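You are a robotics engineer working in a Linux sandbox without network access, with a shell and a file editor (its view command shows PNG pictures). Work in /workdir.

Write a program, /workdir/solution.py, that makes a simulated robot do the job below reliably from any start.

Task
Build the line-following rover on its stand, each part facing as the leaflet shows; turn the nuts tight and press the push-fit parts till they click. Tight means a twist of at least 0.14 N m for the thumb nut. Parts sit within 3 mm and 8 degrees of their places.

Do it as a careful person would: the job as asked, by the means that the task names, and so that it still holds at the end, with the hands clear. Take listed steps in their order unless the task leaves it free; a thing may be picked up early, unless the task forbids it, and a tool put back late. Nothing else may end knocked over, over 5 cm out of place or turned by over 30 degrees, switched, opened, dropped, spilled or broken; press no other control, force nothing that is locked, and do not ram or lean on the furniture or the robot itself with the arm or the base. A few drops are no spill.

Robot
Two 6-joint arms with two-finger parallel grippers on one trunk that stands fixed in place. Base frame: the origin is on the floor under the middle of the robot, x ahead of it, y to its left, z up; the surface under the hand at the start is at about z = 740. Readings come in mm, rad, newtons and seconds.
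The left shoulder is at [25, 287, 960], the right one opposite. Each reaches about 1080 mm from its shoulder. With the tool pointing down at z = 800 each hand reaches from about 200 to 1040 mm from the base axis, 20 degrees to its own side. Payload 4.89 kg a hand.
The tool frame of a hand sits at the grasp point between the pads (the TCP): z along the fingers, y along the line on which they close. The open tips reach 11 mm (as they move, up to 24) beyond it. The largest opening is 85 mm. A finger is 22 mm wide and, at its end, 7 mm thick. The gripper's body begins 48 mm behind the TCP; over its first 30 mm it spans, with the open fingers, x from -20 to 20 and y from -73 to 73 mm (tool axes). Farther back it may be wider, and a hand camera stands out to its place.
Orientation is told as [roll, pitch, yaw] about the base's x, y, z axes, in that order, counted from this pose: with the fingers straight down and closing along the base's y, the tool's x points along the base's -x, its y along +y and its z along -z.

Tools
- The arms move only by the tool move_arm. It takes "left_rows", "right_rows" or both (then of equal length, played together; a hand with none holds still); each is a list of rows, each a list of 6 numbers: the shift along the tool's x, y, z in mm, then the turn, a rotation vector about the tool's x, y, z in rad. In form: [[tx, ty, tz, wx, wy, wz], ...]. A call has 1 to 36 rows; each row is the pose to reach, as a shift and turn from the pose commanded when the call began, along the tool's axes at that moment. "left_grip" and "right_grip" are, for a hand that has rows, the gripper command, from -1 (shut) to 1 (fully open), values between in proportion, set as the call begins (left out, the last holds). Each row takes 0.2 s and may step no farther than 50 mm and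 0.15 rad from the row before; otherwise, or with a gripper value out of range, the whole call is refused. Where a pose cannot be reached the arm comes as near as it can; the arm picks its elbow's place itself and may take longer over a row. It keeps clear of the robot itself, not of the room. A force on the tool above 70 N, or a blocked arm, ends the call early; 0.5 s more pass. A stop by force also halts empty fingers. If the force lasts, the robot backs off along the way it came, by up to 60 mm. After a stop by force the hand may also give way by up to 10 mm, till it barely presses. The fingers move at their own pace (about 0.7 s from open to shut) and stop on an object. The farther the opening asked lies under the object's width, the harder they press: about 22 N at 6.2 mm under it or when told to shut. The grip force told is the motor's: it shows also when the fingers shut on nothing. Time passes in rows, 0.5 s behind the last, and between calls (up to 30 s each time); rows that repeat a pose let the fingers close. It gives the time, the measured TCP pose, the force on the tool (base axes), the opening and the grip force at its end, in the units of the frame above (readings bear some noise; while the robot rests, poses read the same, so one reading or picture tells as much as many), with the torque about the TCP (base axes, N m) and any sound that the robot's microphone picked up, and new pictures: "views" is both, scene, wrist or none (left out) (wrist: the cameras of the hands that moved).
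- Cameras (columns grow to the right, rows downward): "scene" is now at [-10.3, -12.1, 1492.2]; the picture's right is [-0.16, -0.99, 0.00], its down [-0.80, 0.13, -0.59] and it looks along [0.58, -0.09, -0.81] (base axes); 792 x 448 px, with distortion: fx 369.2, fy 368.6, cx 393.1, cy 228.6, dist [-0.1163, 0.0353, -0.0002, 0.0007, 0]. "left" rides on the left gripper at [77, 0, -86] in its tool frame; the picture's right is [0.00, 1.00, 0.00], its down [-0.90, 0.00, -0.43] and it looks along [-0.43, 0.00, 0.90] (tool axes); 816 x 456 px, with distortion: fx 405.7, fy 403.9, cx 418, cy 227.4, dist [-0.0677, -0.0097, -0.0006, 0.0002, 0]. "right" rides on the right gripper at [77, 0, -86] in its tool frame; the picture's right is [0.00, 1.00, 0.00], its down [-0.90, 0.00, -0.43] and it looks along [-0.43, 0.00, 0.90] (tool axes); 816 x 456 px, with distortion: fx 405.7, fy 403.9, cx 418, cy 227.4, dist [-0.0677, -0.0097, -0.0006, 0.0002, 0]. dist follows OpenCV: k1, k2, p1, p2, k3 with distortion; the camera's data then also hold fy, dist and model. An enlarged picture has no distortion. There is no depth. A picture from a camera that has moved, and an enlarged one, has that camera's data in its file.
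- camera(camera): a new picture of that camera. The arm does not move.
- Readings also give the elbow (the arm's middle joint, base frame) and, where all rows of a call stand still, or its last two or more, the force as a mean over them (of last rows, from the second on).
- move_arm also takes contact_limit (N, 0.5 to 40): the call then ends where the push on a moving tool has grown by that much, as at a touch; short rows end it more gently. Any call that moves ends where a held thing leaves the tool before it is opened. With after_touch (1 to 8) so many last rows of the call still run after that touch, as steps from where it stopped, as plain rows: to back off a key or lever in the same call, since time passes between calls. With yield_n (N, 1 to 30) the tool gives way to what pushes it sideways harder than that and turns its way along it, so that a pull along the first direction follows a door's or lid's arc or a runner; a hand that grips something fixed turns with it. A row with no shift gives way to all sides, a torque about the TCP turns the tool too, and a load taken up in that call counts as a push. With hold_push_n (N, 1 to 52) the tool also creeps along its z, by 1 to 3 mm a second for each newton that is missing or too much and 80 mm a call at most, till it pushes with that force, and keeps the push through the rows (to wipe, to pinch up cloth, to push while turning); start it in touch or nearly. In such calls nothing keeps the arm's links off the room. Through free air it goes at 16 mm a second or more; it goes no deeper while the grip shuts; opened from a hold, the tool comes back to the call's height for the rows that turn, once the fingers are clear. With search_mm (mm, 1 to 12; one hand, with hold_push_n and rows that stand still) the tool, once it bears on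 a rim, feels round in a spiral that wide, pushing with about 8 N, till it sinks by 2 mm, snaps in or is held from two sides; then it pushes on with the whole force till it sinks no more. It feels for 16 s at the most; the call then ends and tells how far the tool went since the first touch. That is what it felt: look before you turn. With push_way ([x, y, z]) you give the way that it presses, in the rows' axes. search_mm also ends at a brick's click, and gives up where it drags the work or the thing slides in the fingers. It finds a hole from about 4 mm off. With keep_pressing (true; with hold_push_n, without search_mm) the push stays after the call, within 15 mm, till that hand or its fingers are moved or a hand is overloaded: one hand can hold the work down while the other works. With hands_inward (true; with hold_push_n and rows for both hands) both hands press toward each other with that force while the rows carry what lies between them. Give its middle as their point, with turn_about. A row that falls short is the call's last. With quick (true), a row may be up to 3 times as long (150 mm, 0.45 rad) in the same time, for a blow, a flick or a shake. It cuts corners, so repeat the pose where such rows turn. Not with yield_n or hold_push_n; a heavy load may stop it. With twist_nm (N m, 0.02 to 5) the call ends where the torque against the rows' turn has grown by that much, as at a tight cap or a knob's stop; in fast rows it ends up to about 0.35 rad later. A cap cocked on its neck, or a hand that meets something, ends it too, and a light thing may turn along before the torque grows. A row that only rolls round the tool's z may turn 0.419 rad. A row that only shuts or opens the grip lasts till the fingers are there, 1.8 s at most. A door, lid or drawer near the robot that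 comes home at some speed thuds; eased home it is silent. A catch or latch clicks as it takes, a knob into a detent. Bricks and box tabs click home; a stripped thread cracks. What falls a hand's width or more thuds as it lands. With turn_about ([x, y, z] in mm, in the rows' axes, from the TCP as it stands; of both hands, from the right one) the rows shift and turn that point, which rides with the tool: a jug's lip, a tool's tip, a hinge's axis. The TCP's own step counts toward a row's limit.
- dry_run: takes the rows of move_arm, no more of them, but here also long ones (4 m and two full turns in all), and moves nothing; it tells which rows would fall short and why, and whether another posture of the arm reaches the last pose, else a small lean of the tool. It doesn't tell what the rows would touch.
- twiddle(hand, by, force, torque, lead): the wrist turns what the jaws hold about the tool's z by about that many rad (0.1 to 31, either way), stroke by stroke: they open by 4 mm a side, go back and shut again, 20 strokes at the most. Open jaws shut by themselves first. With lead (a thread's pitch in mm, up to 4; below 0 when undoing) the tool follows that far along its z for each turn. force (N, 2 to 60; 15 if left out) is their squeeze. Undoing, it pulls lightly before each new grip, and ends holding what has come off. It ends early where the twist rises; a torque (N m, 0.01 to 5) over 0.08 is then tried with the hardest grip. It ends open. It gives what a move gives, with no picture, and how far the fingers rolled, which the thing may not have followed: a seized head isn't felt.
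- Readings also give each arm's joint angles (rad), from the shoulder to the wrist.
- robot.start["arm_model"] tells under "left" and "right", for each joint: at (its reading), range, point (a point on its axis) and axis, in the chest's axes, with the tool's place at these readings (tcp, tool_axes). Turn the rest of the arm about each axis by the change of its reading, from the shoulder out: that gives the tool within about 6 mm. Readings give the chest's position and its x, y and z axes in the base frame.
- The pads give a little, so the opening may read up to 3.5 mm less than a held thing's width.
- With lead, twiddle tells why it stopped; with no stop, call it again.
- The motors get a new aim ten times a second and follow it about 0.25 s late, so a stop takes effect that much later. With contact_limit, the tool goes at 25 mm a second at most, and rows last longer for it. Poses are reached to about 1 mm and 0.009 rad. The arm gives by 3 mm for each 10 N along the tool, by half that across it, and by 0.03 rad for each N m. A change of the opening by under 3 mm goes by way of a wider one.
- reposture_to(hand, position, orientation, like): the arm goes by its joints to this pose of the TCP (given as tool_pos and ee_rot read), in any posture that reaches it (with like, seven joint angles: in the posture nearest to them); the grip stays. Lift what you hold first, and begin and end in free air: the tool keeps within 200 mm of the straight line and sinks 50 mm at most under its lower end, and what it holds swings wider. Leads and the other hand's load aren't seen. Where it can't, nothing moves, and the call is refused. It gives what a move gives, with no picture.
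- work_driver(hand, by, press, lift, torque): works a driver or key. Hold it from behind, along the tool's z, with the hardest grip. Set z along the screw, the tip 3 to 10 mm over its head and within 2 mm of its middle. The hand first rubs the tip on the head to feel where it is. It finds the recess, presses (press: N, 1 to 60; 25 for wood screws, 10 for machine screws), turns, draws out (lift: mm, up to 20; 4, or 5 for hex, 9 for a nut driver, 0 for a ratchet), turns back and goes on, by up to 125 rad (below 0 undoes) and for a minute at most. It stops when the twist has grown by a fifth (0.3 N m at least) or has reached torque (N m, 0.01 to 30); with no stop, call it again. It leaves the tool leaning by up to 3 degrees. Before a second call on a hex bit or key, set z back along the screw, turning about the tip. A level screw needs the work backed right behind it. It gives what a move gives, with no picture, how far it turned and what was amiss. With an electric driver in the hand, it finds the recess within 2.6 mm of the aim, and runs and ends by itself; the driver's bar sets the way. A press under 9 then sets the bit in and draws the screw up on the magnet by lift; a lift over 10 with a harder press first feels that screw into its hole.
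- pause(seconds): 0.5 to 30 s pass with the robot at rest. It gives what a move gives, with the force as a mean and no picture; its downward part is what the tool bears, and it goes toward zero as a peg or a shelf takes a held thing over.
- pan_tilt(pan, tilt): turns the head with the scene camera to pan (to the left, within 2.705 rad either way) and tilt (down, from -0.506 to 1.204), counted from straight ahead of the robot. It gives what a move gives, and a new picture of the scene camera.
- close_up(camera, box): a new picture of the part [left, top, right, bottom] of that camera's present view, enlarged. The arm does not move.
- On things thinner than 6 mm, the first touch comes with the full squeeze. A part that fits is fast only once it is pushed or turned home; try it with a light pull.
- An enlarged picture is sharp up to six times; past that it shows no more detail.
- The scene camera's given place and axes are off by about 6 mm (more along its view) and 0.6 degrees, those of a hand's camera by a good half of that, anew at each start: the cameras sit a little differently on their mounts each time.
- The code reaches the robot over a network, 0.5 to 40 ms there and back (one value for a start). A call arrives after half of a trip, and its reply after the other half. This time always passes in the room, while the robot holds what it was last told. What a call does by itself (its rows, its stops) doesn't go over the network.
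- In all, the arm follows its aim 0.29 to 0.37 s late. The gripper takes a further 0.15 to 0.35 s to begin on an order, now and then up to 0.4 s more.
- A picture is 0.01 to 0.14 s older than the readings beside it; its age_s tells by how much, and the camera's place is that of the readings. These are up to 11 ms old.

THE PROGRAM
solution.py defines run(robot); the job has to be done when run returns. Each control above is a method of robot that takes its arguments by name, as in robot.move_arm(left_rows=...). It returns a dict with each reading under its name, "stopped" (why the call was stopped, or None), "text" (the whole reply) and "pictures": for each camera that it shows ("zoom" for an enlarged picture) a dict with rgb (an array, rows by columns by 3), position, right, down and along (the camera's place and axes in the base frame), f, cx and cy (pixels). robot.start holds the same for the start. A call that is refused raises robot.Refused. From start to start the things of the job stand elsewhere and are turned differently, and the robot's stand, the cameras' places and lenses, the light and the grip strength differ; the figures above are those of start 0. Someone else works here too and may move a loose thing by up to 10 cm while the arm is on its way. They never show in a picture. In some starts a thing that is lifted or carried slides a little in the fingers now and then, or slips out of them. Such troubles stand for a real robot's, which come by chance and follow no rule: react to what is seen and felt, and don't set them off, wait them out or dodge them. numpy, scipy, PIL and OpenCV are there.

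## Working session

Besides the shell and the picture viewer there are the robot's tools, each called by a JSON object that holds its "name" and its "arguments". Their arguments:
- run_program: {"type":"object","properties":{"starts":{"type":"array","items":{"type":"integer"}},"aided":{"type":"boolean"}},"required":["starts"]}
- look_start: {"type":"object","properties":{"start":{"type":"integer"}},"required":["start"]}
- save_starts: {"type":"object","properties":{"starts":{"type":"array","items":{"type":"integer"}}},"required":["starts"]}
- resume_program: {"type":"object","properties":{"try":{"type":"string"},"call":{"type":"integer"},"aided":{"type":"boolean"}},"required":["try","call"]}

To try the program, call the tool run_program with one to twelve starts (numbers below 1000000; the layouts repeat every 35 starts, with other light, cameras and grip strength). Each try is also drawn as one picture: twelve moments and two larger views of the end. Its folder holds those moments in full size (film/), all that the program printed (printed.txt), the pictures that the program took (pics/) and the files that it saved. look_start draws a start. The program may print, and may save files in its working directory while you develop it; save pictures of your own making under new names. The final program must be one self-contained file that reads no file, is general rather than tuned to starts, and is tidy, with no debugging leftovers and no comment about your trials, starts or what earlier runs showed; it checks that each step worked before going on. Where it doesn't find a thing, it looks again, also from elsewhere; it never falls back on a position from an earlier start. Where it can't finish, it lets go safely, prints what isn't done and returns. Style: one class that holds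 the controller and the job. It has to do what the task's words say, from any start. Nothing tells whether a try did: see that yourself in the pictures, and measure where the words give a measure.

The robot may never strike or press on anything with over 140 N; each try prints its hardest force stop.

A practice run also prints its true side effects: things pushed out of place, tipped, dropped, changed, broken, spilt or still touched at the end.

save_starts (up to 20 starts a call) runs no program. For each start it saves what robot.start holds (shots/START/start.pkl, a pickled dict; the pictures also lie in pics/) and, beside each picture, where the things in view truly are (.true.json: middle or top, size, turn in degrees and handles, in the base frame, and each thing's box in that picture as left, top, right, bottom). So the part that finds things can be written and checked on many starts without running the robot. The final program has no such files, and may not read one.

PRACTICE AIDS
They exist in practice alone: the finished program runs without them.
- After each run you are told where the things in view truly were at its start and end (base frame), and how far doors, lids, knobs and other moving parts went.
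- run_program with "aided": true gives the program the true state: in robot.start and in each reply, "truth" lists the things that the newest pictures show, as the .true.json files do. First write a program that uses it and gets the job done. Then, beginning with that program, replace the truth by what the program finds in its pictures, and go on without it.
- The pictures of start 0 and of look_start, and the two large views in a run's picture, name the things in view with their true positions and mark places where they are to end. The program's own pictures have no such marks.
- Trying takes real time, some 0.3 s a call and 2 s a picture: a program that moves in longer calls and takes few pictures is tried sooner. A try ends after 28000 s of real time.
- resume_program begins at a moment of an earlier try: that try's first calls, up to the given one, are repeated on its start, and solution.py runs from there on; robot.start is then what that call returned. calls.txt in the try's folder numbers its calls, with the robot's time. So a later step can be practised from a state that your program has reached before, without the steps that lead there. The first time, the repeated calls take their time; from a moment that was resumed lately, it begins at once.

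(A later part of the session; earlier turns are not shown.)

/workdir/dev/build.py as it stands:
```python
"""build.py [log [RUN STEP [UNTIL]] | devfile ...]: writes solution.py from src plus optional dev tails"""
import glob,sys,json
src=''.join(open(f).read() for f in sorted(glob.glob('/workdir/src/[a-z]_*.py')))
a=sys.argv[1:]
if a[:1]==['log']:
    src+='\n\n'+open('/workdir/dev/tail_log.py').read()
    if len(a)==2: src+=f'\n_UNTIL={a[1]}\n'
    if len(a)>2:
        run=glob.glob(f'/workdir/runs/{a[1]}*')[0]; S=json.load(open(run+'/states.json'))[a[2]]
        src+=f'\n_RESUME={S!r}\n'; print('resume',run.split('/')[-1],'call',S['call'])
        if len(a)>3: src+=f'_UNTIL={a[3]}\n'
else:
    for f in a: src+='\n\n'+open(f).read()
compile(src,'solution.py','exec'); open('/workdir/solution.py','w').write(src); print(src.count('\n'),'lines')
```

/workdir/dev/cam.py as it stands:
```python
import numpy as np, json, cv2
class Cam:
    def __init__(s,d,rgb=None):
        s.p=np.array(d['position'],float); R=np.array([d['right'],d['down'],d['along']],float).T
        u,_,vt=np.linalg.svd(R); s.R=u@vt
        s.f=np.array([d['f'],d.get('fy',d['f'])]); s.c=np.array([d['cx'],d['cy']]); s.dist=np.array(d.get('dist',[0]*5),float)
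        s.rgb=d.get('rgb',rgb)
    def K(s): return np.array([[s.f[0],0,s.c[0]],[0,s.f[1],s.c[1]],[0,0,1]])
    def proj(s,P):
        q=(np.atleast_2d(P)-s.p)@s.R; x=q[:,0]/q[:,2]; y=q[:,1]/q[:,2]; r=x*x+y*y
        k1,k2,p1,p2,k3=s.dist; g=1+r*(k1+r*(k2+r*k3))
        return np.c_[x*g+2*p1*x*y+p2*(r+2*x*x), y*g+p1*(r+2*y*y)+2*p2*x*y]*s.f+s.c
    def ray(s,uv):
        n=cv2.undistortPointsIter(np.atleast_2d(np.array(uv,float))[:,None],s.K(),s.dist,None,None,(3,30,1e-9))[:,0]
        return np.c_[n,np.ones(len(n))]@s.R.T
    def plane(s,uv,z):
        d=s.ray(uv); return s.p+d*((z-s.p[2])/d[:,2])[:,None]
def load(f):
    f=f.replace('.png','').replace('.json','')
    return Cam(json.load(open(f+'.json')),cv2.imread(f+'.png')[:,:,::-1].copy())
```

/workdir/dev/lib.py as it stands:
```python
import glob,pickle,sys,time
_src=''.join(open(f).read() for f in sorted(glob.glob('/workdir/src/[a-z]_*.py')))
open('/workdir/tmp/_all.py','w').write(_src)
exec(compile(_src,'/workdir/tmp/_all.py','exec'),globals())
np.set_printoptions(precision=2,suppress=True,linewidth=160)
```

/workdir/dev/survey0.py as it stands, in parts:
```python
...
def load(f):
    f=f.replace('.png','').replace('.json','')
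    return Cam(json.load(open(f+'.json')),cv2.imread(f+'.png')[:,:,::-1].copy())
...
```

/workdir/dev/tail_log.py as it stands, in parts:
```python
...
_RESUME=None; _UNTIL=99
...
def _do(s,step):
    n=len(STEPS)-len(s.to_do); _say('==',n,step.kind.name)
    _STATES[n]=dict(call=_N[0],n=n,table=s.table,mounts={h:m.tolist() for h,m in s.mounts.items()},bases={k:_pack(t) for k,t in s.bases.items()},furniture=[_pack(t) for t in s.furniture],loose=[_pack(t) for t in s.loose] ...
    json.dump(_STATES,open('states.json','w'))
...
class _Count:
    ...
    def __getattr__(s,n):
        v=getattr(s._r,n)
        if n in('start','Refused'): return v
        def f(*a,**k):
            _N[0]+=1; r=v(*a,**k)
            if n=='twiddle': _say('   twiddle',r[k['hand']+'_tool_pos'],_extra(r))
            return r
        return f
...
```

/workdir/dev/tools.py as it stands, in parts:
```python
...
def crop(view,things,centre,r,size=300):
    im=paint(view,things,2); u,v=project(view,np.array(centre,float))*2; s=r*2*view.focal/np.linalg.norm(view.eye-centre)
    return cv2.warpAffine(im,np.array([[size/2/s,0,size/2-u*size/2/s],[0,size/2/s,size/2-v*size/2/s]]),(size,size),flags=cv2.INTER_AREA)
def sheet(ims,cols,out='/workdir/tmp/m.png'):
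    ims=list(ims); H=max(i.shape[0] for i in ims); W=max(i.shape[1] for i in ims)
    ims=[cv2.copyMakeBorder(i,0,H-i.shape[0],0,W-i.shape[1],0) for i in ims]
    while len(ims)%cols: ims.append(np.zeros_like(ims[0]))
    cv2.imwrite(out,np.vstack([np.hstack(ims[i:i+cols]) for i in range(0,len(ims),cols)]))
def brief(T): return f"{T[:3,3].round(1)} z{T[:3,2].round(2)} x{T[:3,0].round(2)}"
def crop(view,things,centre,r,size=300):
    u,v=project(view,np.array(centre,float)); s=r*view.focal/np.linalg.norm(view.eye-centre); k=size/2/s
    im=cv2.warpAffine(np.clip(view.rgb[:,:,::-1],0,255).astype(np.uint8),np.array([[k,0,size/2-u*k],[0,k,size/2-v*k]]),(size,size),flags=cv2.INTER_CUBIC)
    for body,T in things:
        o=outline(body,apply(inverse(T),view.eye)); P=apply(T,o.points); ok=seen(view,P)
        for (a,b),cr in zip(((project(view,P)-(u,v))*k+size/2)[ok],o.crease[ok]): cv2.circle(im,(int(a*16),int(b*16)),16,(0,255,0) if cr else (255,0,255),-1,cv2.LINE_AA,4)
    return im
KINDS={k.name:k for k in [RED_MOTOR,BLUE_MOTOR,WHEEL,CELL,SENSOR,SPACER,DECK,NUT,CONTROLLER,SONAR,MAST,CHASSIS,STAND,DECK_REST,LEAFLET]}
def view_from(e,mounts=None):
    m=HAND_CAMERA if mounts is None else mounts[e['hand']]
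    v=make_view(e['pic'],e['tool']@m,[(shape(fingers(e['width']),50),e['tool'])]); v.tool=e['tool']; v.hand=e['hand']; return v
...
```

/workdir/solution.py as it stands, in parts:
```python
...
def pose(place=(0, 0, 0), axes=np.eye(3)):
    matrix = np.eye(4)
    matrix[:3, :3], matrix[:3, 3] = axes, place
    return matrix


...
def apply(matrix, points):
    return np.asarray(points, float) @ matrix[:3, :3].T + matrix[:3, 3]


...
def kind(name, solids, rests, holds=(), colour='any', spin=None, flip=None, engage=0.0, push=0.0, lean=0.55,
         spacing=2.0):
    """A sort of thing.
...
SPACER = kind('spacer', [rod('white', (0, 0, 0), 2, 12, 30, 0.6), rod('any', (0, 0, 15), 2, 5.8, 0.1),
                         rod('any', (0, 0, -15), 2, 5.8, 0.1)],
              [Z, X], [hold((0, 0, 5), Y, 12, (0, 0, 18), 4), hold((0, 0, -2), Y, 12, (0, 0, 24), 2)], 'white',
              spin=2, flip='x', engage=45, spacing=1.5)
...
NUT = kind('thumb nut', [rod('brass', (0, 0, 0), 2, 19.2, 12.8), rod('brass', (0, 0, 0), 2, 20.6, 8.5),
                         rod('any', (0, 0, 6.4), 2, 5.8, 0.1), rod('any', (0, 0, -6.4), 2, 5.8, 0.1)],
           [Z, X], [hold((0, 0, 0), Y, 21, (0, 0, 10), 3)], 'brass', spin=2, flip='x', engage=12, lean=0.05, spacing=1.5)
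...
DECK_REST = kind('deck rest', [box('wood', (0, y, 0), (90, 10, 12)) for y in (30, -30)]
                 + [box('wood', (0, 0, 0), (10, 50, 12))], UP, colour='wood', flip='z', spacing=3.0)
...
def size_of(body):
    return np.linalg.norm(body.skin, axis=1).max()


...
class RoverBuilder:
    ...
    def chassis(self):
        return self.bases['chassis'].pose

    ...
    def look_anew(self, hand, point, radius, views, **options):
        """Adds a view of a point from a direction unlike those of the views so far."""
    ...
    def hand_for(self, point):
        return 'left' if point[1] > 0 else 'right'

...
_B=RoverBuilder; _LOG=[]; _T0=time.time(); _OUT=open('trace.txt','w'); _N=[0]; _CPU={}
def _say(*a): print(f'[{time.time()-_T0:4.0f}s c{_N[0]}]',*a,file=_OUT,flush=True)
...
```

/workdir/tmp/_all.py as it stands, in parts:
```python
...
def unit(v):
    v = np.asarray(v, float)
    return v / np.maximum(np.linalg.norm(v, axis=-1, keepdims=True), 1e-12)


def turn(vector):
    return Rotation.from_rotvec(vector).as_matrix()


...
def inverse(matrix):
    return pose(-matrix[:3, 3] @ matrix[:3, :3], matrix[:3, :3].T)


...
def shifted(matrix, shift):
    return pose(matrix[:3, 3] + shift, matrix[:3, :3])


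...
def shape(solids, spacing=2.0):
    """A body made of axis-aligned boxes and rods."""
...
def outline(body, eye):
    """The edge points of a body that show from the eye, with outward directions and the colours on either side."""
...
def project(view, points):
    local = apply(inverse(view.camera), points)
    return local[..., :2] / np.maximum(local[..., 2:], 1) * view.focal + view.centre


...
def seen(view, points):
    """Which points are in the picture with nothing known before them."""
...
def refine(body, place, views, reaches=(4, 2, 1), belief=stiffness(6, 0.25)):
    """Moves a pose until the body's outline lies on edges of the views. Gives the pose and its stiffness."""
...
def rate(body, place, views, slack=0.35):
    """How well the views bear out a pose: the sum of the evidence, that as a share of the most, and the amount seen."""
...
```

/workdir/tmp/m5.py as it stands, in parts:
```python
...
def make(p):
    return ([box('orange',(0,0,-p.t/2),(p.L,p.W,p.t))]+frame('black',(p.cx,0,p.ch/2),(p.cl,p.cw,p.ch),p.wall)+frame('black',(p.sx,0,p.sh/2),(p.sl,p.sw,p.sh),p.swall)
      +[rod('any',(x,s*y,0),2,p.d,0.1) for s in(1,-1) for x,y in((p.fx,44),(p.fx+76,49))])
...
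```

```bash
cd /workdir; cut -c1-250 runs/011_start0/trace.txt | head -90
```

```text
[ 222s c71] chassis [585.1 -10.1 772.3] z[-0. -0.  1.] x[1. 0. 0.] [('left', array([ 3.18, -1.17,  2.37, -0.02, -0.08,  0.12])), ('right', array([-1.32,  0.09, -0.12, -0.19,  0.02,  0.09]))] missing []
[ 222s c71] == 0 red motor
[ 250s c75]  locate red motor True [399.7 141.4 751.2] z[-1.   -0.04  0.  ] x[ 0.04 -1.   -0.01] moved [1.14 0.08] views [30, 31] share 0.68
[ 252s c75]  plan NONE
[ 254s c75]  RELAY right w 55 open 68 cost 1.3 take z [ 0.7   0.03 -0.71] goal [ 503.1 -226.8  776.3] z[ 0.    0.71 -0.71] x[0.   0.71 0.71] spare 133
[ 277s c87]  take w 54.5 [-0.25  0.   -0.17  0.14 -0.01 -0.02] view 32
[ 290s c90]    . {'contact_limit': 3} d  F [0.6, -0.3, 1.2] w 54.5 ['stopped in row 9 (right hand): the force on the tool changed by as much as was asked; the commanded pose now l']
[ 293s c92]  put down [ 503.6 -211.8  759.2] z[0. 0. 1.] x[-1. -0.  0.]
[ 309s c96]  locate red motor True [ 503.8 -211.1  759.9] z[ 0.01 -0.02  1.  ] x[-1.   -0.01  0.01] moved [1.   0.02] views [33, 34] share 0.6
[ 310s c96]  plan left w 21 open 34 cost 0.0 take z [-0.01  0.02 -1.  ] goal [645.   32.9 805.4] z[ 0.  0. -1.] x[-1. -0. -0.] spare 144
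[ 333s c106]  take w 20.7 [-0.32  0.   -0.32  0.17 -0.12 -0.24] view 35
[ 344s c109]  aim held [ 1.46 -0.07 -1.54 -0.44  0.37  0.23] base [ 0.03 -0.01  0.04  0.03 -0.11 -0.  ] view 36
[ 352s c114]    . {'contact_limit': 3.5} d [-0.46  0.05  6.27] F [-0.6, -0.6, 0.4] w 20.7 ['stopped in row 3 (left hand): the force on the tool changed by as much as was asked; the commanded pose now li']
[ 354s c115]    . {'hold_push_n': 6} d [-0.86 -0.05  2.37] F [-2.3, 0.9, 5.8] w 20.7 ['heard: snap']
[ 354s c115]  insert d [-0.86 -0.05  2.37] w 20.7
[ 359s c119]  NOT SEATED view 37 
[ 367s c123]  locate red motor True [652.4  33.2 784.7] z[ 0. -0.  1.] x[ 1.  0. -0.] moved [1.76 0.01] views [38, 39] share 0.51
[ 368s c123]  plan left w 21 open 34 cost 0.0 take z [-0.  0. -1.] goal [645.   32.9 805.6] z[ 0.  0. -1.] x[-1. -0. -0.] spare 221
[ 381s c131]  take w 20.8 [ 0.36  0.    0.24  0.04 -0.42  0.07] view 40
[ 384s c133]  aim held [ 1.72 -0.03 -1.2  -0.05  0.45 -0.09] base [ 2.7  -0.24  0.18  0.04 -0.12  0.39] view 41
[ 391s c138]    . {'contact_limit': 3.5} d [0.39 0.12 5.4 ] F [0.1, 0.2, -2.2] w 20.8 ['stopped in row 4 (left hand): the force on the tool changed by as much as was asked; the commanded pose now li']
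[ 394s c139]    . {'hold_push_n': 6} d [0.19 0.12 5.1 ] F [-1.0, 0.0, 3.2] w 20.8 []
[ 406s c140]    . {'hold_push_n': 22, 'search_mm': 3} d [2.59 0.12 3.3 ] F [-2.0, -1.6, -0.4] w 21.1 ['the left tool went since the first touch: [2.1, 0.0, -1.9]', 'stopped in row 3 (left hand): it sank and bears again, or is held from two sides; the
[ 406s c140]  INSERT FAILED d [2.59 0.12 3.3 ] w 21.1
[ 409s c142]  aim held [ 1.19 -0.02 -1.69  0.15 -2.77  0.13] base [ 2.67  0.21  0.19 -0.04 -0.11 -0.66] view 42
[ 418s c147]    . {'contact_limit': 3.5} d [-0.26  0.34  6.54] F [-0.3, 1.4, -2.1] w 20.7 ['stopped in row 4 (left hand): the force on the tool changed by as much as was asked; the commanded pose now li']
[ 420s c148]    . {'hold_push_n': 6} d [-0.06  0.14  6.24] F [-0.4, 0.1, 2.5] w 20.7 []
[ 437s c149]    . {'hold_push_n': 22, 'search_mm': 3} d [1.74 4.74 4.94] F [0.6, 2.2, 3.8] w 20.7 ['the left tool went since the first touch: [1.4, 4.8, -1.3]']
[ 437s c149]  INSERT FAILED d [1.74 4.74 4.94] w 20.7
[ 441s c151]  aim held [ 1.74  0.01 -0.62  0.12 -1.14 -0.05] base [ 0.93 -1.41  0.4  -0.07 -0.16 -0.61] view 43
[ 451s c156]    . {'contact_limit': 3.5} d [0.85 0.57 5.69] F [0.5, 0.2, -2.8] w 20.7 ['stopped in row 4 (left hand): the force on the tool changed by as much as was asked; the commanded pose now li']
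[ 453s c157]    . {'hold_push_n': 6} d [0.65 0.37 5.49] F [-0.3, 0.7, 2.9] w 20.7 []
[ 475s c158]    . {'hold_push_n': 22, 'search_mm': 3} d [0.75 4.07 4.79] F [1.2, -5.5, 3.6] w 20.7 ['the left tool went since the first touch: [-0.2, 3.7, -0.4]']
[ 475s c158]  INSERT FAILED d [0.75 4.07 4.79] w 20.7
[ 487s c161]    . {'contact_limit': 3} d [ -88.45 -274.83  -11.61] F [-1.0, -1.3, -0.9] w 20.7 ['stopped in row 6 (left hand): the force on the tool changed by as much as was asked; the commanded pose now li']
[ 490s c163]  put down [ 570.7 -244.2  773.1] z[-0.02 -0.01  1.  ] x[1.   0.01 0.02]
[ 508s c169]  locate red motor True [ 571.8 -243.8  771.5] z[0.21 0.03 0.98] x[ 0.98  0.01 -0.21] moved [1.91 0.24] views [44, 45] share 0.51
[ 509s c169]  plan right w 21 open 34 cost 0.0 take z [-0.21 -0.03 -0.98] goal [651.7  30.6 806.7] z[ 0.01 -0.   -1.  ] x[-1.    0.01 -0.01] spare 287
[ 526s c179]  take w 20.7 [-0.11  0.   -0.26 -0.17 -0.18  0.06] view 46
[ 531s c181]  aim held [ 1.36 -0.09 -1.48 -0.48  0.6   0.2 ] base [ 2.14 -0.64  0.38 -0.2  -0.15 -0.74] view 47
[ 535s c183]    . {'contact_limit': 3.5} d [-0.55  0.47  4.75] F [0.5, 0.7, -1.6] w 20.7 ['stopped in row 4 (right hand): the force on the tool changed by as much as was asked; the commanded pose now l']
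[ 537s c184]    . {'hold_push_n': 6} d [-0.85  0.17  3.95] F [1.6, 2.3, 3.5] w 20.7 []
[ 554s c185]    . {'hold_push_n': 22, 'search_mm': 3} d [-2.65  5.07  2.95] F [1.0, -0.3, 0.1] w 20.7 ['the right tool went since the first touch: [-1.9, 4.8, -1.0]', 'stopped in row 3 (right hand): it sank and bears again, or is held from two sides;
[ 554s c185]  INSERT FAILED d [-2.65  5.07  2.95] w 20.7
[ 557s c187]  aim held [ 1.06  0.11 -1.35  0.34 -1.41 -0.08] base [ 1.13 -1.32  0.16 -0.06 -0.06  0.35] view 48
[ 565s c192]    . {'contact_limit': 3.5} d [-0.05  0.34  5.37] F [-0.1, -0.3, -2.8] w 20.7 ['stopped in row 4 (right hand): the force on the tool changed by as much as was asked; the commanded pose now l']
[ 568s c193]    . {'hold_push_n': 6} d [-0.15  0.24  4.37] F [-0.3, 1.1, 2.4] w 20.7 []
[ 588s c194]    . {'hold_push_n': 22, 'search_mm': 3} d [ 0.75 -2.46  4.37] F [1.5, -0.9, 5.1] w 20.7 ['the right tool went since the first touch: [0.6, -2.8, 0.0]']
[ 588s c194]  INSERT FAILED d [ 0.75 -2.46  4.37] w 20.7
[ 591s c196]  aim held [-0.05  0.02 -0.04  0.05 -0.35 -0.01] base [ 1.81 -1.97  0.27 -0.08 -0.1   0.85] view 49
[ 596s c199]    . {'contact_limit': 3.5} d [0.36 0.07 5.25] F [-0.3, 0.2, -3.9] w 20.7 ['stopped in row 5 (right hand): the force on the tool changed by as much as was asked; the commanded pose now l']
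[ 599s c200]    . {'hold_push_n': 6} d [0.16 0.57 3.95] F [-0.2, 0.5, 2.6] w 20.7 []
[ 619s c201]    . {'hold_push_n': 22, 'search_mm': 3} d [ 0.46 -2.33  3.75] F [2.0, -0.2, 4.6] w 20.7 ['the right tool went since the first touch: [0.3, -2.6, 0.0]']
[ 619s c201]  INSERT FAILED d [ 0.46 -2.33  3.75] w 20.7
[ 625s c204]    . {'contact_limit': 3} d [-160.14 -239.43   -5.15] F [-0.6, -0.3, 1.3] w 22.1 ['stopped in row 4 (right hand): the force on the tool changed by as much as was asked; the commanded pose now l']
[ 629s c206]  put down [ 503.4 -212.5  780.5] z[-0.01  0.02  1.  ] x[ 1.   -0.02  0.01]
[ 641s c210]  locate red motor True [ 500.8 -212.8  783.8] z[-0.19  0.07  0.98] x[ 0.98 -0.02  0.19] moved [4.27 0.19] views [50, 51] share 0.65
[ 642s c210]  plan right w 21 open 34 cost 0.0 take z [ 0.19 -0.07 -0.98] goal [656.3  27.3 807.6] z[ 0.01 -0.01 -1.  ] x[-1.    0.01 -0.01] spare 132
[ 659s c218]  take w 20.7 [-0.25  0.   -0.31 -0.13  0.13 -0.16] view 52
[ 664s c220]  aim held [ 1.79  0.02 -2.04 -0.23 -0.56  0.26] base [ 0.11 -0.57 -0.05  0.12  0.03 -0.69] view 53
[ 671s c225]    . {'contact_limit': 3.5} d [-0.25 -0.11  4.16] F [0.5, 1.0, -2.5] w 20.7 ['stopped in row 5 (right hand): the force on the tool changed by as much as was asked; the commanded pose now l']
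[ 674s c226]    . {'hold_push_n': 6} d [-0.15 -0.21  3.76] F [-0.6, 0.8, 1.3] w 20.7 []
[ 696s c227]    . {'hold_push_n': 22, 'search_mm': 3} d [-0.15 -2.71  3.26] F [1.4, -0.7, 6.2] w 20.7 ['the right tool went since the first touch: [0.1, -2.7, -0.3]']
[ 696s c227]  INSERT FAILED d [-0.15 -2.71  3.26] w 20.7
[ 699s c229]  aim held [ 0.26  0.02 -0.52  0.15 -0.07 -0.03] base [ 0.06 -1.16  0.1   0.06  0.05 -0.7 ] view 54
[ 707s c234]    . {'contact_limit': 3.5} d [-0.62  0.23  5.47] F [0.0, 0.0, -4.4] w 20.7 ['stopped in row 4 (right hand): the force on the tool changed by as much as was asked; the commanded pose now l']
[ 710s c235]    . {'hold_push_n': 6} d [-0.32  0.03  3.67] F [-0.3, 0.1, 2.5] w 20.7 []
[ 736s c236]    . {'hold_push_n': 22, 'search_mm': 3} d [-0.02 -2.67  3.77] F [1.6, -1.1, 2.3] w 20.7 ['the right tool went since the first touch: [0.2, -2.7, -0.1]']
[ 736s c236]  INSERT FAILED d [-0.02 -2.67  3.77] w 20.7
[ 739s c238]  aim held [ 0.28 -0.02 -0.51 -0.   -0.43  0.06] base [ 0.84 -1.51  0.29 -0.13 -0.14 -0.01] view 55
[ 748s c243]    . {'contact_limit': 3.5} d [0.18 0.08 4.79] F [-0.5, 0.6, -2.9] w 20.7 ['stopped in row 4 (right hand): the force on the tool changed by as much as was asked; the commanded pose now l']
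[ 751s c244]    . {'hold_push_n': 6} d [0.18 0.38 3.99] F [0.4, 0.7, 2.6] w 20.7 []
[ 770s c245]    . {'hold_push_n': 22, 'search_mm': 3} d [8.78 0.58 3.59] F [0.8, 3.4, 5.3] w 20.7 ['the right tool went since the first touch: [8.6, 0.3, -0.2]']
[ 770s c245]  INSERT FAILED d [8.78 0.58 3.59] w 20.7
[ 780s c248]    . {'contact_limit': 3} d [-162.62 -231.82   -8.91] F [0.2, -1.0, 1.1] w 22.4 ['stopped in row 4 (right hand): the force on the tool changed by as much as was asked; the commanded pose now l']
[ 784s c250]  put down [ 503.1 -209.9  777.2] z[-0.02  0.02  1.  ] x[ 1.   -0.03  0.02]
[ 795s c254]  locate red motor True [ 505.  -211.1  778.6] z[-0.14  0.2   0.97] x[ 0.99 -0.03  0.15] moved [2.69 0.22] views [56, 57] share 0.58
[ 796s c254]  plan right w 21 open 34 cost 0.0 take z [ 0.14 -0.2  -0.97] goal [658.3  22.6 808.1] z[ 0.02 -0.01 -1.  ] x[-1.    0.03 -0.02] spare 167
[ 810s c263]  take w 20.5 [ 0.61  0.    0.23  0.17  0.32 -0.18] view 58
[ 815s c264]    . {} d  F [0.5, -0.4, -0.4] w 20.5 ['heard: pop']
[ 816s c265]  aim held [ 1.07  0.   -1.56 -0.62 -0.27  0.2 ] base [-0.16 -0.71  0.05 -0.01 -0.05  1.04] view 59
[ 824s c271]    . {'hold_push_n': 11.0} d [  0.37   0.9  -28.66] F [-1.4, 1.8, 7.7] w 20.5 []
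[ 827s c272]    . {'hold_push_n': 22} d [  0.77   0.9  -28.86] F [-4.8, -0.1, 22.6] w 20.5 []
[ 830s c273]    . {'hold_push_n': 28} d [  1.97   0.7  -33.46] F [-2.6, -1.9, 25.5] w 20.5 []
[ 830s c273]  INSERT FAILED d [  1.97   0.7  -33.46] w 20.5
[ 834s c275]  aim held [ 0.63 -0.03 -4.15 -0.13  0.61  0.08] base [ 0.05 -0.09  0.01 -0.01 -0.    0.39] view 60
[ 838s c278]    . {'hold_push_n': 11.0} d [  1.48   0.38 -29.18] F [-3.0, -1.4, 12.5] w 20.5 []
[ 842s c279]    . {'hold_push_n': 22} d [  1.68   0.38 -29.28] F [-2.8, -0.6, 21.5] w 20.5 []
[ 843s c280]    . {'hold_push_n': 28} d [  2.28   0.48 -33.98] F [-2.9, -0.6, 25.1] w 20.5 []
[ 843s c280]  INSERT FAILED d [  2.28   0.48 -33.98] w 20.5
```

View /workdir/runs/011_start0/film.png

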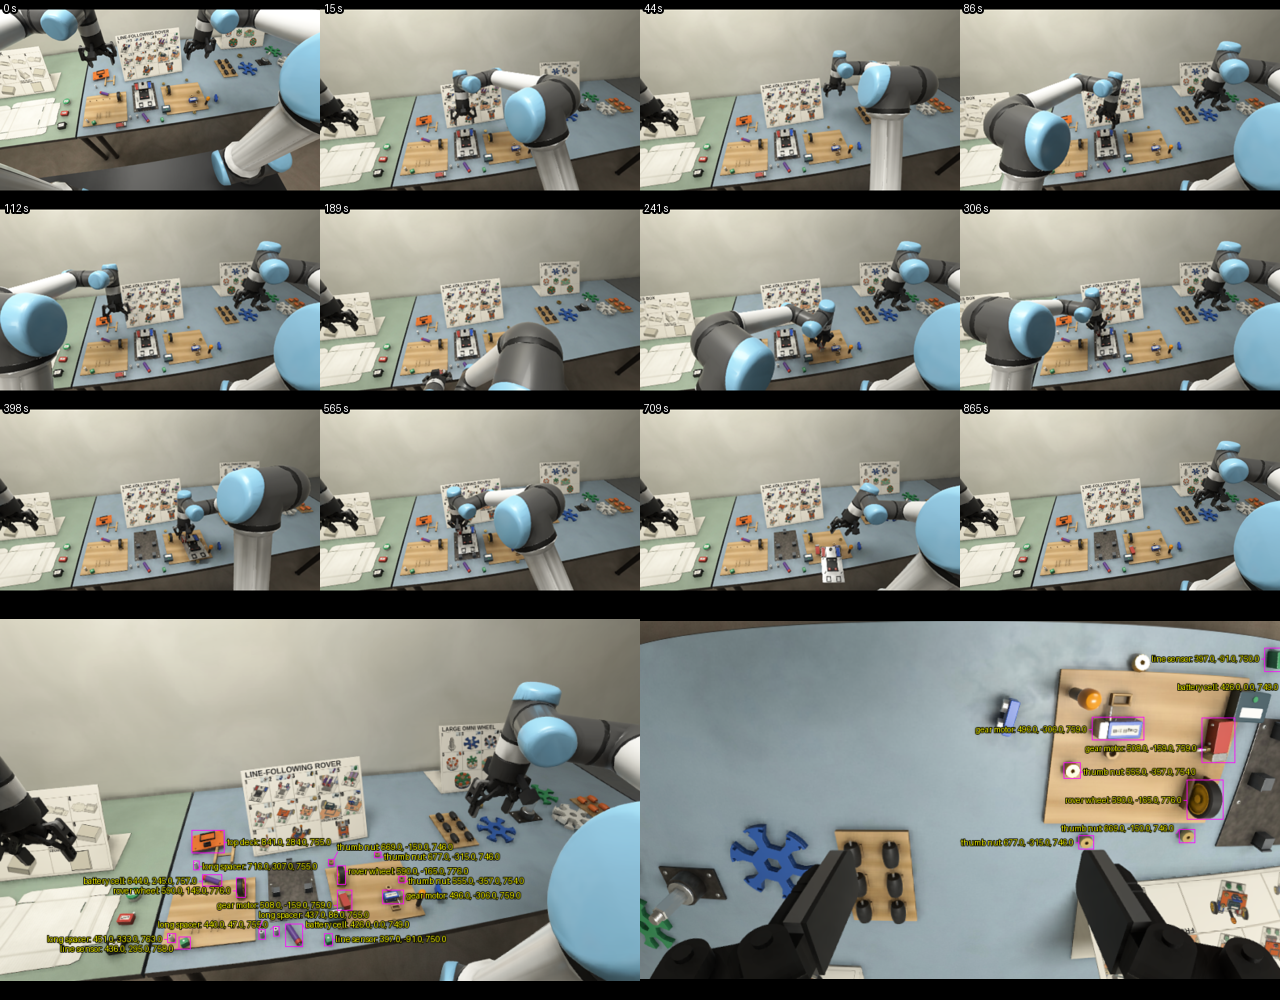

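```bash
cd /workdir; cat dev/measure.py; python dev/build.py log 011 0; cat >> solution.py <<'EOF'

def _collect(self):
    done=set()
    for part in sorted(self.loose,key=lambda t:t.pose[1,3])+[t for t in self.furniture if t.kind is DECK_REST]:
        if part.kind.name in done and part.kind not in (NUT,SPACER): continue
        if part.kind in (NUT,SPACER) and part.kind.name+'2' in done: continue
        done.add(part.kind.name+('2' if part.kind.name in done else ''))
        views=[]; near=part.pose[:3,3]; size=size_of(part.body)
        for i in range(6):
            self.look_anew(self.hand_for(near),near,1.15*size+10,views,without=part,ranges=(170,220,290))
        _LOG[-1].setdefault('notes',[]).append(('locate',part.kind.name,part.pose.copy(),[v.n for v in views],True))
        _say(part.kind.name,[v.n for v in views])
    for x in (70,-10,-70):
        views=[]; near=apply(self.chassis,(x,0,5))
        for i in range(4): self.look_anew('left' if i<2 else 'right',near,75,views,ranges=(170,220,290))
        _LOG[-1].setdefault('notes',[]).append(('locate','chassis',self.chassis.copy(),[v.n for v in views],True))
_B.build=_collect
EOF
```

```text
"""fit model dimensions + pose + per-view camera corrections on several views"""
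exec(open('/workdir/dev/lib.py').read())
sys.path.insert(0,'/workdir/dev')
from cam import Cam
def prep(pic):
    c=Cam(pic); c.lab=cv2.GaussianBlur(cv2.cvtColor(c.rgb.astype(np.float32)/255,cv2.COLOR_RGB2Lab),(0,0),0.7); return c
def search(c,uv,n,L):
    t=np.arange(-L-1,L+1.1,0.5); g=(uv[:,None]+t[None,:,None]*n[:,None]).astype(np.float32)
    tt=np.c_[-n[:,1],n[:,0]].astype(np.float32)[:,None]
    F=sum(cv2.remap(c.lab,g+k*tt,None,cv2.INTER_LINEAR) for k in (-1.5,0,1.5))/3*np.array([1,1.5,1.5])
    G=np.linalg.norm(F[:,2:]-F[:,:-2],axis=2); t=t[1:-1]
    S=G*np.exp(-0.5*(t/(L*0.8))**2); k=np.clip(S.argmax(1),1,len(t)-2); i=np.arange(len(k))
    a,b,d=G[i,k-1],G[i,k],G[i,k+1]; off=np.clip(0.5*(a-d)/np.minimum(a-2*b+d,-1e-6),-1,1)*0.5
    h,w=c.rgb.shape[:2]; ok=(b>=a)&(b>=d)&(uv[:,0]>5)&(uv[:,0]<w-5)&(uv[:,1]>5)&(uv[:,1]<h-5)
    return t[k]+off, np.minimum(b/8,1)*ok*(b>2)
def fit(make,par,T,cams,free,ranges=(3,2,1.2,0.8,0.6),spacing=2.0,dof=range(6),cam_sigma=1.0,skip=(),verbose=True):
    par=dict(par); free=list(free); nv=len(cams); P0=[(c.p.copy(),c.R.copy()) for c in cams]; D=np.zeros((nv,6))
    for Lmm in ranges:
        body=shape(make(Record(**par)),spacing); alt=[]
        for k in free:
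            for e in (0.01,-0.01):
                b=shape(make(Record(**{**par,k:par[k]+e})),spacing)
                if len(b.edges)==len(body.edges): break
            alt.append((b,e))
        A=[];B=[];W=[];n=6+len(free)+6*nv
        for v,c in enumerate(cams):
            eye=apply(inverse(T),c.p); o=outline(body,eye); P=apply(T,o.points); uv=c.proj(P)
            nn=c.proj(P+0.01*o.out@T[:3,:3].T)-uv
            tg=unit(c.proj(P+0.01*body.edges[o.index,3:6]@T[:3,:3].T)-uv); nn=np.c_[-tg[:,1],tg[:,0]]
            px=c.f[0]/np.linalg.norm(P-c.p,axis=1).mean()
            d,w=search(c,uv,nn,max(2,int(Lmm*px))); w=w*np.where(o.crease,0.15,1)*~np.isin(o.inner,[COLOUR[s] for s in skip])
            G=np.stack([((c.proj(P+0.01*e)-uv)*nn).sum(1)/0.01 for e in np.eye(3)],1)/px
            J=np.zeros((len(d),n)); J[:,:3]=G; J[:,3:6]=np.cross(P-T[:3,3],G)/50
            for j,(b,e) in enumerate(alt): J[:,6+j]=(((outline(b,eye).all[o.index]-o.points)/e)@T[:3,:3].T*G).sum(1)
            s=6+len(free)+6*v; J[:,s:s+3]=-G; J[:,s+3:s+6]=-np.cross(P-c.p,G)/200
            A.append(J);B.append(d/px);W.append(w)
        A=np.vstack(A);B=np.concatenate(B);W=np.concatenate(W); x=np.zeros(n)
        pri=np.r_[[1e-3 if k in dof else 1e6 for k in range(6)],np.full(len(free),0.3),np.tile([1,1,1,3,3,3],nv)*0.1/cam_sigma**2]
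        cur=np.r_[np.zeros(6+len(free)),D.ravel()]
        for it in range(8):
            r=B-A@x; w=W/(1+(r/(Lmm*(0.5 if it<3 else 0.2)))**2)
            x=np.linalg.solve(A.T@(A*w[:,None])+np.diag(pri),A.T@(w*B)-pri*cur)
        T=pose(T[:3,3]+x[:3],turn(x[3:6]/50)@T[:3,:3])
        for j,k in enumerate(free): par[k]+=x[6+j]
        D+=x[6+len(free):].reshape(nv,6)
        for v,c in enumerate(cams): c.p=P0[v][0]+D[v,:3]; c.R=turn(D[v,3:]/200)@P0[v][1]
    if verbose: print('res',np.median(abs(r[W>0.5])).round(3),'T',T[:3,3],np.degrees(turn_vector(T[:3,:3])),{k:round(float(v),2) for k,v in par.items()})
    return par,T,D
def draw(c,body,T,sc=1):
    im=cv2.resize(c.rgb[:,:,::-1],None,fx=sc,fy=sc,interpolation=cv2.INTER_CUBIC); o=outline(body,apply(inverse(T),c.p))
    for (u,v),cr in zip((c.proj(apply(T,o.points))+0.5)*sc-0.5,o.crease): cv2.circle(im,(int(u*16),int(v*16)),14,(0,255,0) if cr else (255,0,255),-1,cv2.LINE_AA,4)
    return im
resume 011_start0 call 71
1626 lines
```

{"name": "resume_program", "arguments": {"try": "011_start0", "call": 71}}

```text
start 0: the program ran to its end; ended at 123 s after 2 calls; force stops 0; side effects: none; picture: runs/012_start0/film.png
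truly, at the start (base frame, mm): long spacer middle [440.0, 47.0, 755.0], turned -31.0 degrees; long spacer middle [716.0, 307.0, 755.0], turned 11.0 degrees; long spacer middle [451.0, 333.0, 763.0], turned 57.0 degrees; long spacer middle [437.0, 86.0, 755.0], turned 141.0 degrees; top deck middle [841.0, 284.0, 755.0], turned -81.0 degrees; gear motor middle [400.0, 141.0, 750.0], turned -52.0 degrees; rover wheel middle [590.0, 145.0, 776.0], turned -174.0 degrees; line sensor middle [436.0, 295.0, 758.0], turned -158.0 degrees; gear motor middle [495.0, -305.0, 759.0], turned -179.0 degrees; rover wheel middle [590.0, -165.0, 776.0], turned -175.0 degrees; line sensor middle [397.0, -91.0, 750.0], turned -79.0 degrees; battery cell middle [644.0, 245.0, 757.0], turned 152.0 degrees; battery cell middle [426.0, 0.0, 749.0], turned -65.0 degrees; thumb nut middle [669.0, -150.0, 746.0], turned -95.0 degrees; thumb nut middle [555.0, -357.0, 754.0], turned 36.0 degrees; thumb nut middle [677.0, -315.0, 746.0], turned -126.0 degrees
truly, at the end (base frame, mm): long spacer middle [440.0, 47.0, 755.0], turned -31.0 degrees; long spacer middle [716.0, 307.0, 755.0], turned 11.0 degrees; long spacer middle [451.0, 333.0, 763.0], turned 57.0 degrees; long spacer middle [437.0, 86.0, 755.0], turned 141.0 degrees; top deck middle [841.0, 284.0, 755.0], turned -81.0 degrees; gear motor middle [400.0, 141.0, 750.0], turned -52.0 degrees; rover wheel middle [590.0, 145.0, 776.0], turned -174.0 degrees; line sensor middle [436.0, 295.0, 758.0], turned -158.0 degrees; gear motor middle [495.0, -305.0, 759.0], turned -179.0 degrees; rover wheel middle [590.0, -165.0, 776.0], turned -175.0 degrees; line sensor middle [397.0, -91.0, 750.0], turned -79.0 degrees; battery cell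 middle [644.0, 245.0, 757.0], turned 152.0 degrees; battery cell middle [426.0, 0.0, 749.0], turned -65.0 degrees; thumb nut middle [669.0, -150.0, 746.0], turned -95.0 degrees; thumb nut middle [555.0, -357.0, 754.0], turned 36.0 degrees; thumb nut middle [677.0, -315.0, 746.0], turned -126.0 degrees
Traceback (most recent call last):
  File "solution.py", line 1620, in run
    try: b.build()
         ~~~~~~~^^
  File "solution.py", line 1636, in _collect
    self.look_anew(self.hand_for(near),near,1.15*size+10,views,without=part,ranges=(170,220,290))
    ~~~~~~~~~~~~~~^^^^^^^^^^^^^^^^^^^^^^^^^^^^^^^^^^^^^^^^^^^^^^^^^^^^^^^^^^^^^^^^^^^^^^^^^^^^^^^
  File "solution.py", line 1084, in look_anew
    view = self.go_and_look(hand, point, radius, cost, **options)
  File "solution.py", line 1541, in g
    t=time.process_time(); r=f(self,*a,**k); _CPU[name]=_CPU.get(name,0)+time.process_time()-t
                             ~^^^^^^^^^^^^^
  File "solution.py", line 1071, in go_and_look
    return self.look(hand, point, radius, [t for t in others if t.kind not in BOARDS.values()] if without else ())
           ~~~~~~~~~^^^^^^^^^^^^^^^^^^^^^^^^^^^^^^^^^^^^^^^^^^^^^^^^^^^^^^^^^^^^^^^^^^^^^^^^^^^^^^^^^^^^^^^^^^^^^^
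  File "solution.py", line 1541, in g
    t=time.process_time(); r=f(self,*a,**k); _CPU[name]=_CPU.get(name,0)+time.process_time()-t
                             ~^^^^^^^^^^^^^
  File "solution.py", line 1040, in look
    lens, tool = self.robot.start['pictures'][hand], self.tool(hand)
                 ~~~~~~~~~~~~~~~~~~~~~~~~~~~~^^^^^^
KeyError: 'right'
real 63 s; []
```

```bash
cd /workdir; python - <<'EOF'
s=open('dev/tail_log.py').read()
s=s.replace("_STATES[n]=dict(call=","_STATES[n]=dict(lens={k:[p['f'],p['cx'],p['cy'],p['rgb'].shape] for k,p in s.robot.start['pictures'].items()},call=")
s=s.replace("        if n in('start','Refused'): return v","        if n=='start' and _RESUME: return {**v,'pictures':{k:dict(f=f,cx=cx,cy=cy,rgb=np.zeros(sh,np.uint8)) for k,(f,cx,cy,sh) in _RESUME['lens'].items()}}\n        if n in('start','Refused'): return v")
open('dev/tail_log.py','w').write(s)
import json,pickle
S=json.load(open('runs/011_start0/states.json')); st=pickle.load(open('shots/0/start.pkl','rb'))
for v in S.values(): v['lens']={k:[float(p['f']),float(p['cx']),float(p['cy']),p['rgb'].shape] for k,p in st['pictures'].items()}
json.dump(S,open('runs/011_start0/states.json','w'))
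t=open('solution.py').read(); open('dev/tail_collect.py','w').write(t[t.index('\ndef _collect'):])
EOF
python dev/build.py log 011 0; cat dev/tail_collect.py >> solution.py
```

```text
resume 011_start0 call 71
1627 lines
```

{"name": "resume_program", "arguments": {"try": "011_start0", "call": 71}}

```text
start 0: the program ran to its end; ended at 639 s after 223 calls; force stops 0; side effects: none; picture: runs/013_start0/film.png
truly, at the start (base frame, mm): long spacer middle [440.0, 47.0, 755.0], turned -31.0 degrees; long spacer middle [716.0, 307.0, 755.0], turned 11.0 degrees; long spacer middle [451.0, 333.0, 763.0], turned 57.0 degrees; long spacer middle [437.0, 86.0, 755.0], turned 141.0 degrees; top deck middle [841.0, 284.0, 755.0], turned -81.0 degrees; gear motor middle [400.0, 141.0, 750.0], turned -52.0 degrees; rover wheel middle [590.0, 145.0, 776.0], turned -174.0 degrees; line sensor middle [436.0, 295.0, 758.0], turned -158.0 degrees; gear motor middle [495.0, -305.0, 759.0], turned -179.0 degrees; rover wheel middle [590.0, -165.0, 776.0], turned -175.0 degrees; line sensor middle [397.0, -91.0, 750.0], turned -79.0 degrees; battery cell middle [644.0, 245.0, 757.0], turned 152.0 degrees; battery cell middle [426.0, 0.0, 749.0], turned -65.0 degrees; thumb nut middle [669.0, -150.0, 746.0], turned -95.0 degrees; thumb nut middle [555.0, -357.0, 754.0], turned 36.0 degrees; thumb nut middle [677.0, -315.0, 746.0], turned -126.0 degrees
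truly, at the end (base frame, mm): long spacer middle [440.0, 47.0, 755.0], turned -31.0 degrees; long spacer middle [716.0, 307.0, 755.0], turned 11.0 degrees; long spacer middle [451.0, 333.0, 763.0], turned 57.0 degrees; long spacer middle [437.0, 86.0, 755.0], turned 141.0 degrees; top deck middle [841.0, 284.0, 755.0], turned -81.0 degrees; gear motor middle [400.0, 141.0, 750.0], turned -52.0 degrees; rover wheel middle [590.0, 145.0, 776.0], turned -174.0 degrees; line sensor middle [436.0, 295.0, 758.0], turned -158.0 degrees; gear motor middle [495.0, -305.0, 759.0], turned -179.0 degrees; rover wheel middle [590.0, -165.0, 776.0], turned -175.0 degrees; line sensor middle [397.0, -91.0, 750.0], turned -79.0 degrees; battery cell middle [644.0, 245.0, 757.0], turned 152.0 degrees; battery cell middle [426.0, 0.0, 749.0], turned -65.0 degrees; thumb nut middle [555.0, -357.0, 754.0], turned 36.0 degrees; thumb nut middle [677.0, -315.0, 746.0], turned -126.0 degrees; thumb nut middle [414.0, -288.0, 746.0], turned 43.0 degrees
real 426 s; []
```

```bash
cd /workdir; cat runs/013_start0/trace.txt | cut -c1-100; cat > dev/dims.py <<'EOF'
"""fit model dimensions on calibrated views"""
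exec(open('/workdir/dev/tools.py').read())
def allpts(body,eye):
    core,tangent,n1,n2,r=np.split(body.edges,[3,6,9,12],axis=1); sight=unit(core-eye)
    crease=((n1*sight).sum(1)<0)&((n2*sight).sum(1)<0); out=unit(np.cross(tangent,sight)); out*=np.where(((n1+n2)*out).sum(1)<0,-1,1)[:,None]
    return core+r*np.where(crease[:,None],(n1+n2)*np.sqrt(0.5),out)
def esearch(v,uv,n,L):
    t=np.arange(-L-1,L+1.1,0.5); g=(uv[:,None]+t[None,:,None]*n[:,None]).astype(np.float32)
    tt=np.c_[-n[:,1],n[:,0]].astype(np.float32)[:,None]
    F=sum(cv2.remap(v.lab,g+k*tt,None,cv2.INTER_LINEAR) for k in (-1.5,0,1.5))/3*np.array([1,1.5,1.5])
    G=np.linalg.norm(F[:,2:]-F[:,:-2],axis=2); t=t[1:-1]
    S=G*np.exp(-0.5*(t/(L*0.8))**2); k=np.clip(S.argmax(1),1,len(t)-2); i=np.arange(len(k))
    a,b,d=G[i,k-1],G[i,k],G[i,k+1]; off=np.clip(0.5*(a-d)/np.minimum(a-2*b+d,-1e-6),-1,1)*0.5
    return t[k]+off, np.minimum(b/6,1)*(b>=a)*(b>=d)*(b>1.2)
def fit(make,par,T,views,free=None,ranges=(2,1.2,0.8,0.6,0.5,0.5),spacing=1.0,dof=range(6),cs=0.15,verbose=True):
    par=dict(par); free=list(par) if free is None else list(free); nv=len(views); D=np.zeros((nv,3)); vs=[Record(**vars(v)) for v in views]
    for Lmm in ranges:
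        body=shape(make(Record(**par)),spacing); alt=[]
        for k in free:
            for e in (0.01,-0.01):
                b=shape(make(Record(**{**par,k:par[k]+e})),spacing)
                if len(b.edges)==len(body.edges): break
            alt.append((b,e))
        A=[];B=[];W=[];n=6+len(free)+3*nv
        for i,v in enumerate(vs):
            eye=apply(inverse(T),v.eye); o=outline(body,eye); P=apply(T,o.points); uv=project(v,P)
            tg=unit(project(v,P+0.01*body.edges[o.index,3:6]@T[:3,:3].T)-uv); nn=np.c_[-tg[:,1],tg[:,0]]
            px=v.focal/np.median((P-v.eye)@v.camera[:3,2])
            d,w=esearch(v,uv,nn,max(2,int(Lmm*px))); w=w*np.where(o.crease,0.15,1)*seen(v,P)
            G=np.stack([((project(v,P+0.01*e)-uv)*nn).sum(1)/0.01 for e in np.eye(3)],1)/px
            J=np.zeros((len(d),n)); J[:,:3]=G; J[:,3:6]=np.cross(P-T[:3,3],G)/50; base=allpts(body,eye)[o.index]
            for j,(b,e) in enumerate(alt): J[:,6+j]=(((allpts(b,eye)[o.index]-base)/e)@T[:3,:3].T*G).sum(1)
            s=6+len(free)+3*i; J[:,s:s+3]=-G
            A.append(J);B.append(d/px);W.append(w)
        A=np.vstack(A);B=np.concatenate(B);W=np.concatenate(W); x=np.zeros(n)
        pri=np.r_[[1e-3 if k in dof else 1e6 for k in range(6)],np.full(len(free),0.3),np.full(3*nv,0.3/cs**2)]
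        cur=np.r_[np.zeros(6+len(free)),D.ravel()]
        for it in range(8):
            r=B-A@x; w=W/(1+(r/(Lmm*(0.5 if it<3 else 0.2)))**2)
            x=np.linalg.solve(A.T@(A*w[:,None])+np.diag(pri),A.T@(w*B)-pri*cur)
        T=pose(T[:3,3]+x[:3],turn(x[3:6]/50)@T[:3,:3])
        for j,k in enumerate(free): par[k]+=x[6+j]
        D+=x[6+len(free):].reshape(nv,3)
        for i,v in enumerate(vs): v.camera=shifted(views[i].camera,D[i]); v.eye=v.camera[:3,3]
    if verbose: print('res',np.median(abs(r[W>0.5])).round(3),brief(T),'cam',np.abs(D).max().round(2),{k:round(float(v),2) for k,v in par.items()})
    return par,T,vs,body
def load(run):
    D=pickle.load(open(glob.glob(f'/workdir/runs/{run}*')[0]+'/log.pkl','rb')); S={}
    for e in D['log']:
        for n in e.get('notes',[]):
            if n[0]=='locate': S.setdefault(n[1],[]).append((n[2],n[3]))
    return D,S
def views_of(D,ns): return [view_from(D['log'][n],D['mounts']) for n in ns]
import glob
EOF
cat > tmp/t8.py <<'EOF'
exec(open('/workdir/dev/dims.py').read())
D,S=load('013'); ims=[]
for name in sys.argv[1:]:
    for T,ns in S[name]:
        vs=views_of(D,ns); k=KINDS[name]; T=refine(k.body,T,vs,(4,2,1,0.6))[0]; print(name,brief(T),round(rate(k.body,T,vs).share,2))
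        ims+=[crop(v,[(k.body,T)],T[:3,3],size_of(k.body)*1.1,330) for v in vs[:4]]
sheet(ims,4)
EOF
python tmp/t8.py 'blue motor' wheel mast sonar
```

```text
[  22s c86] sonar [0, 1, 2, 3, 4, 5]
[  39s c99] mast [6, 7, 8, 9, 10, 11]
[  62s c112] thumb nut [12, 13, 14, 15, 16, 17]
[  85s c125] thumb nut [18, 19, 20, 21, 22, 23]
[ 105s c138] blue motor [24, 25, 26, 27, 28, 29]
[ 126s c151] wheel [30, 31, 32, 33, 34, 35]
[ 152s c164] controller [36, 37, 38, 39, 40, 41]
[ 176s c177] line sensor [42, 43, 44, 45, 46, 47]
[ 200s c192] cell [48, 49, 50, 51, 52, 53]
[ 232s c207] spacer [54, 55, 56, 57, 58, 59]
[ 253s c220] spacer [60, 61, 62, 63, 64, 65]
[ 282s c234] red motor [66, 67, 68, 69, 70, 71]
[ 310s c247] deck [72, 73, 74, 75, 76, 77]
[ 339s c260] deck rest [78, 79, 80, 81, 82, 83]
[ 426s c294] cpu {'travel': 9, 'look': 10, 'go_and_look': 27}
blue motor [ 495.2 -304.5  759.6] z[-0.01  0.01  1.  ] x[ 0.02 -1.    0.01] 0.5
wheel [ 589.8 -165.6  775.9] z[ 0.1  -0.02  0.99] x[-0.99  0.01  0.1 ] 0.5
mast [ 452.3 -369.2  796.5] z[0.   0.01 1.  ] x[ 0.99  0.13 -0.  ] 0.25
sonar [ 481.7 -448.4  764.9] z[-0.    0.04  1.  ] x[ 0.22  0.97 -0.04] 0.53
```

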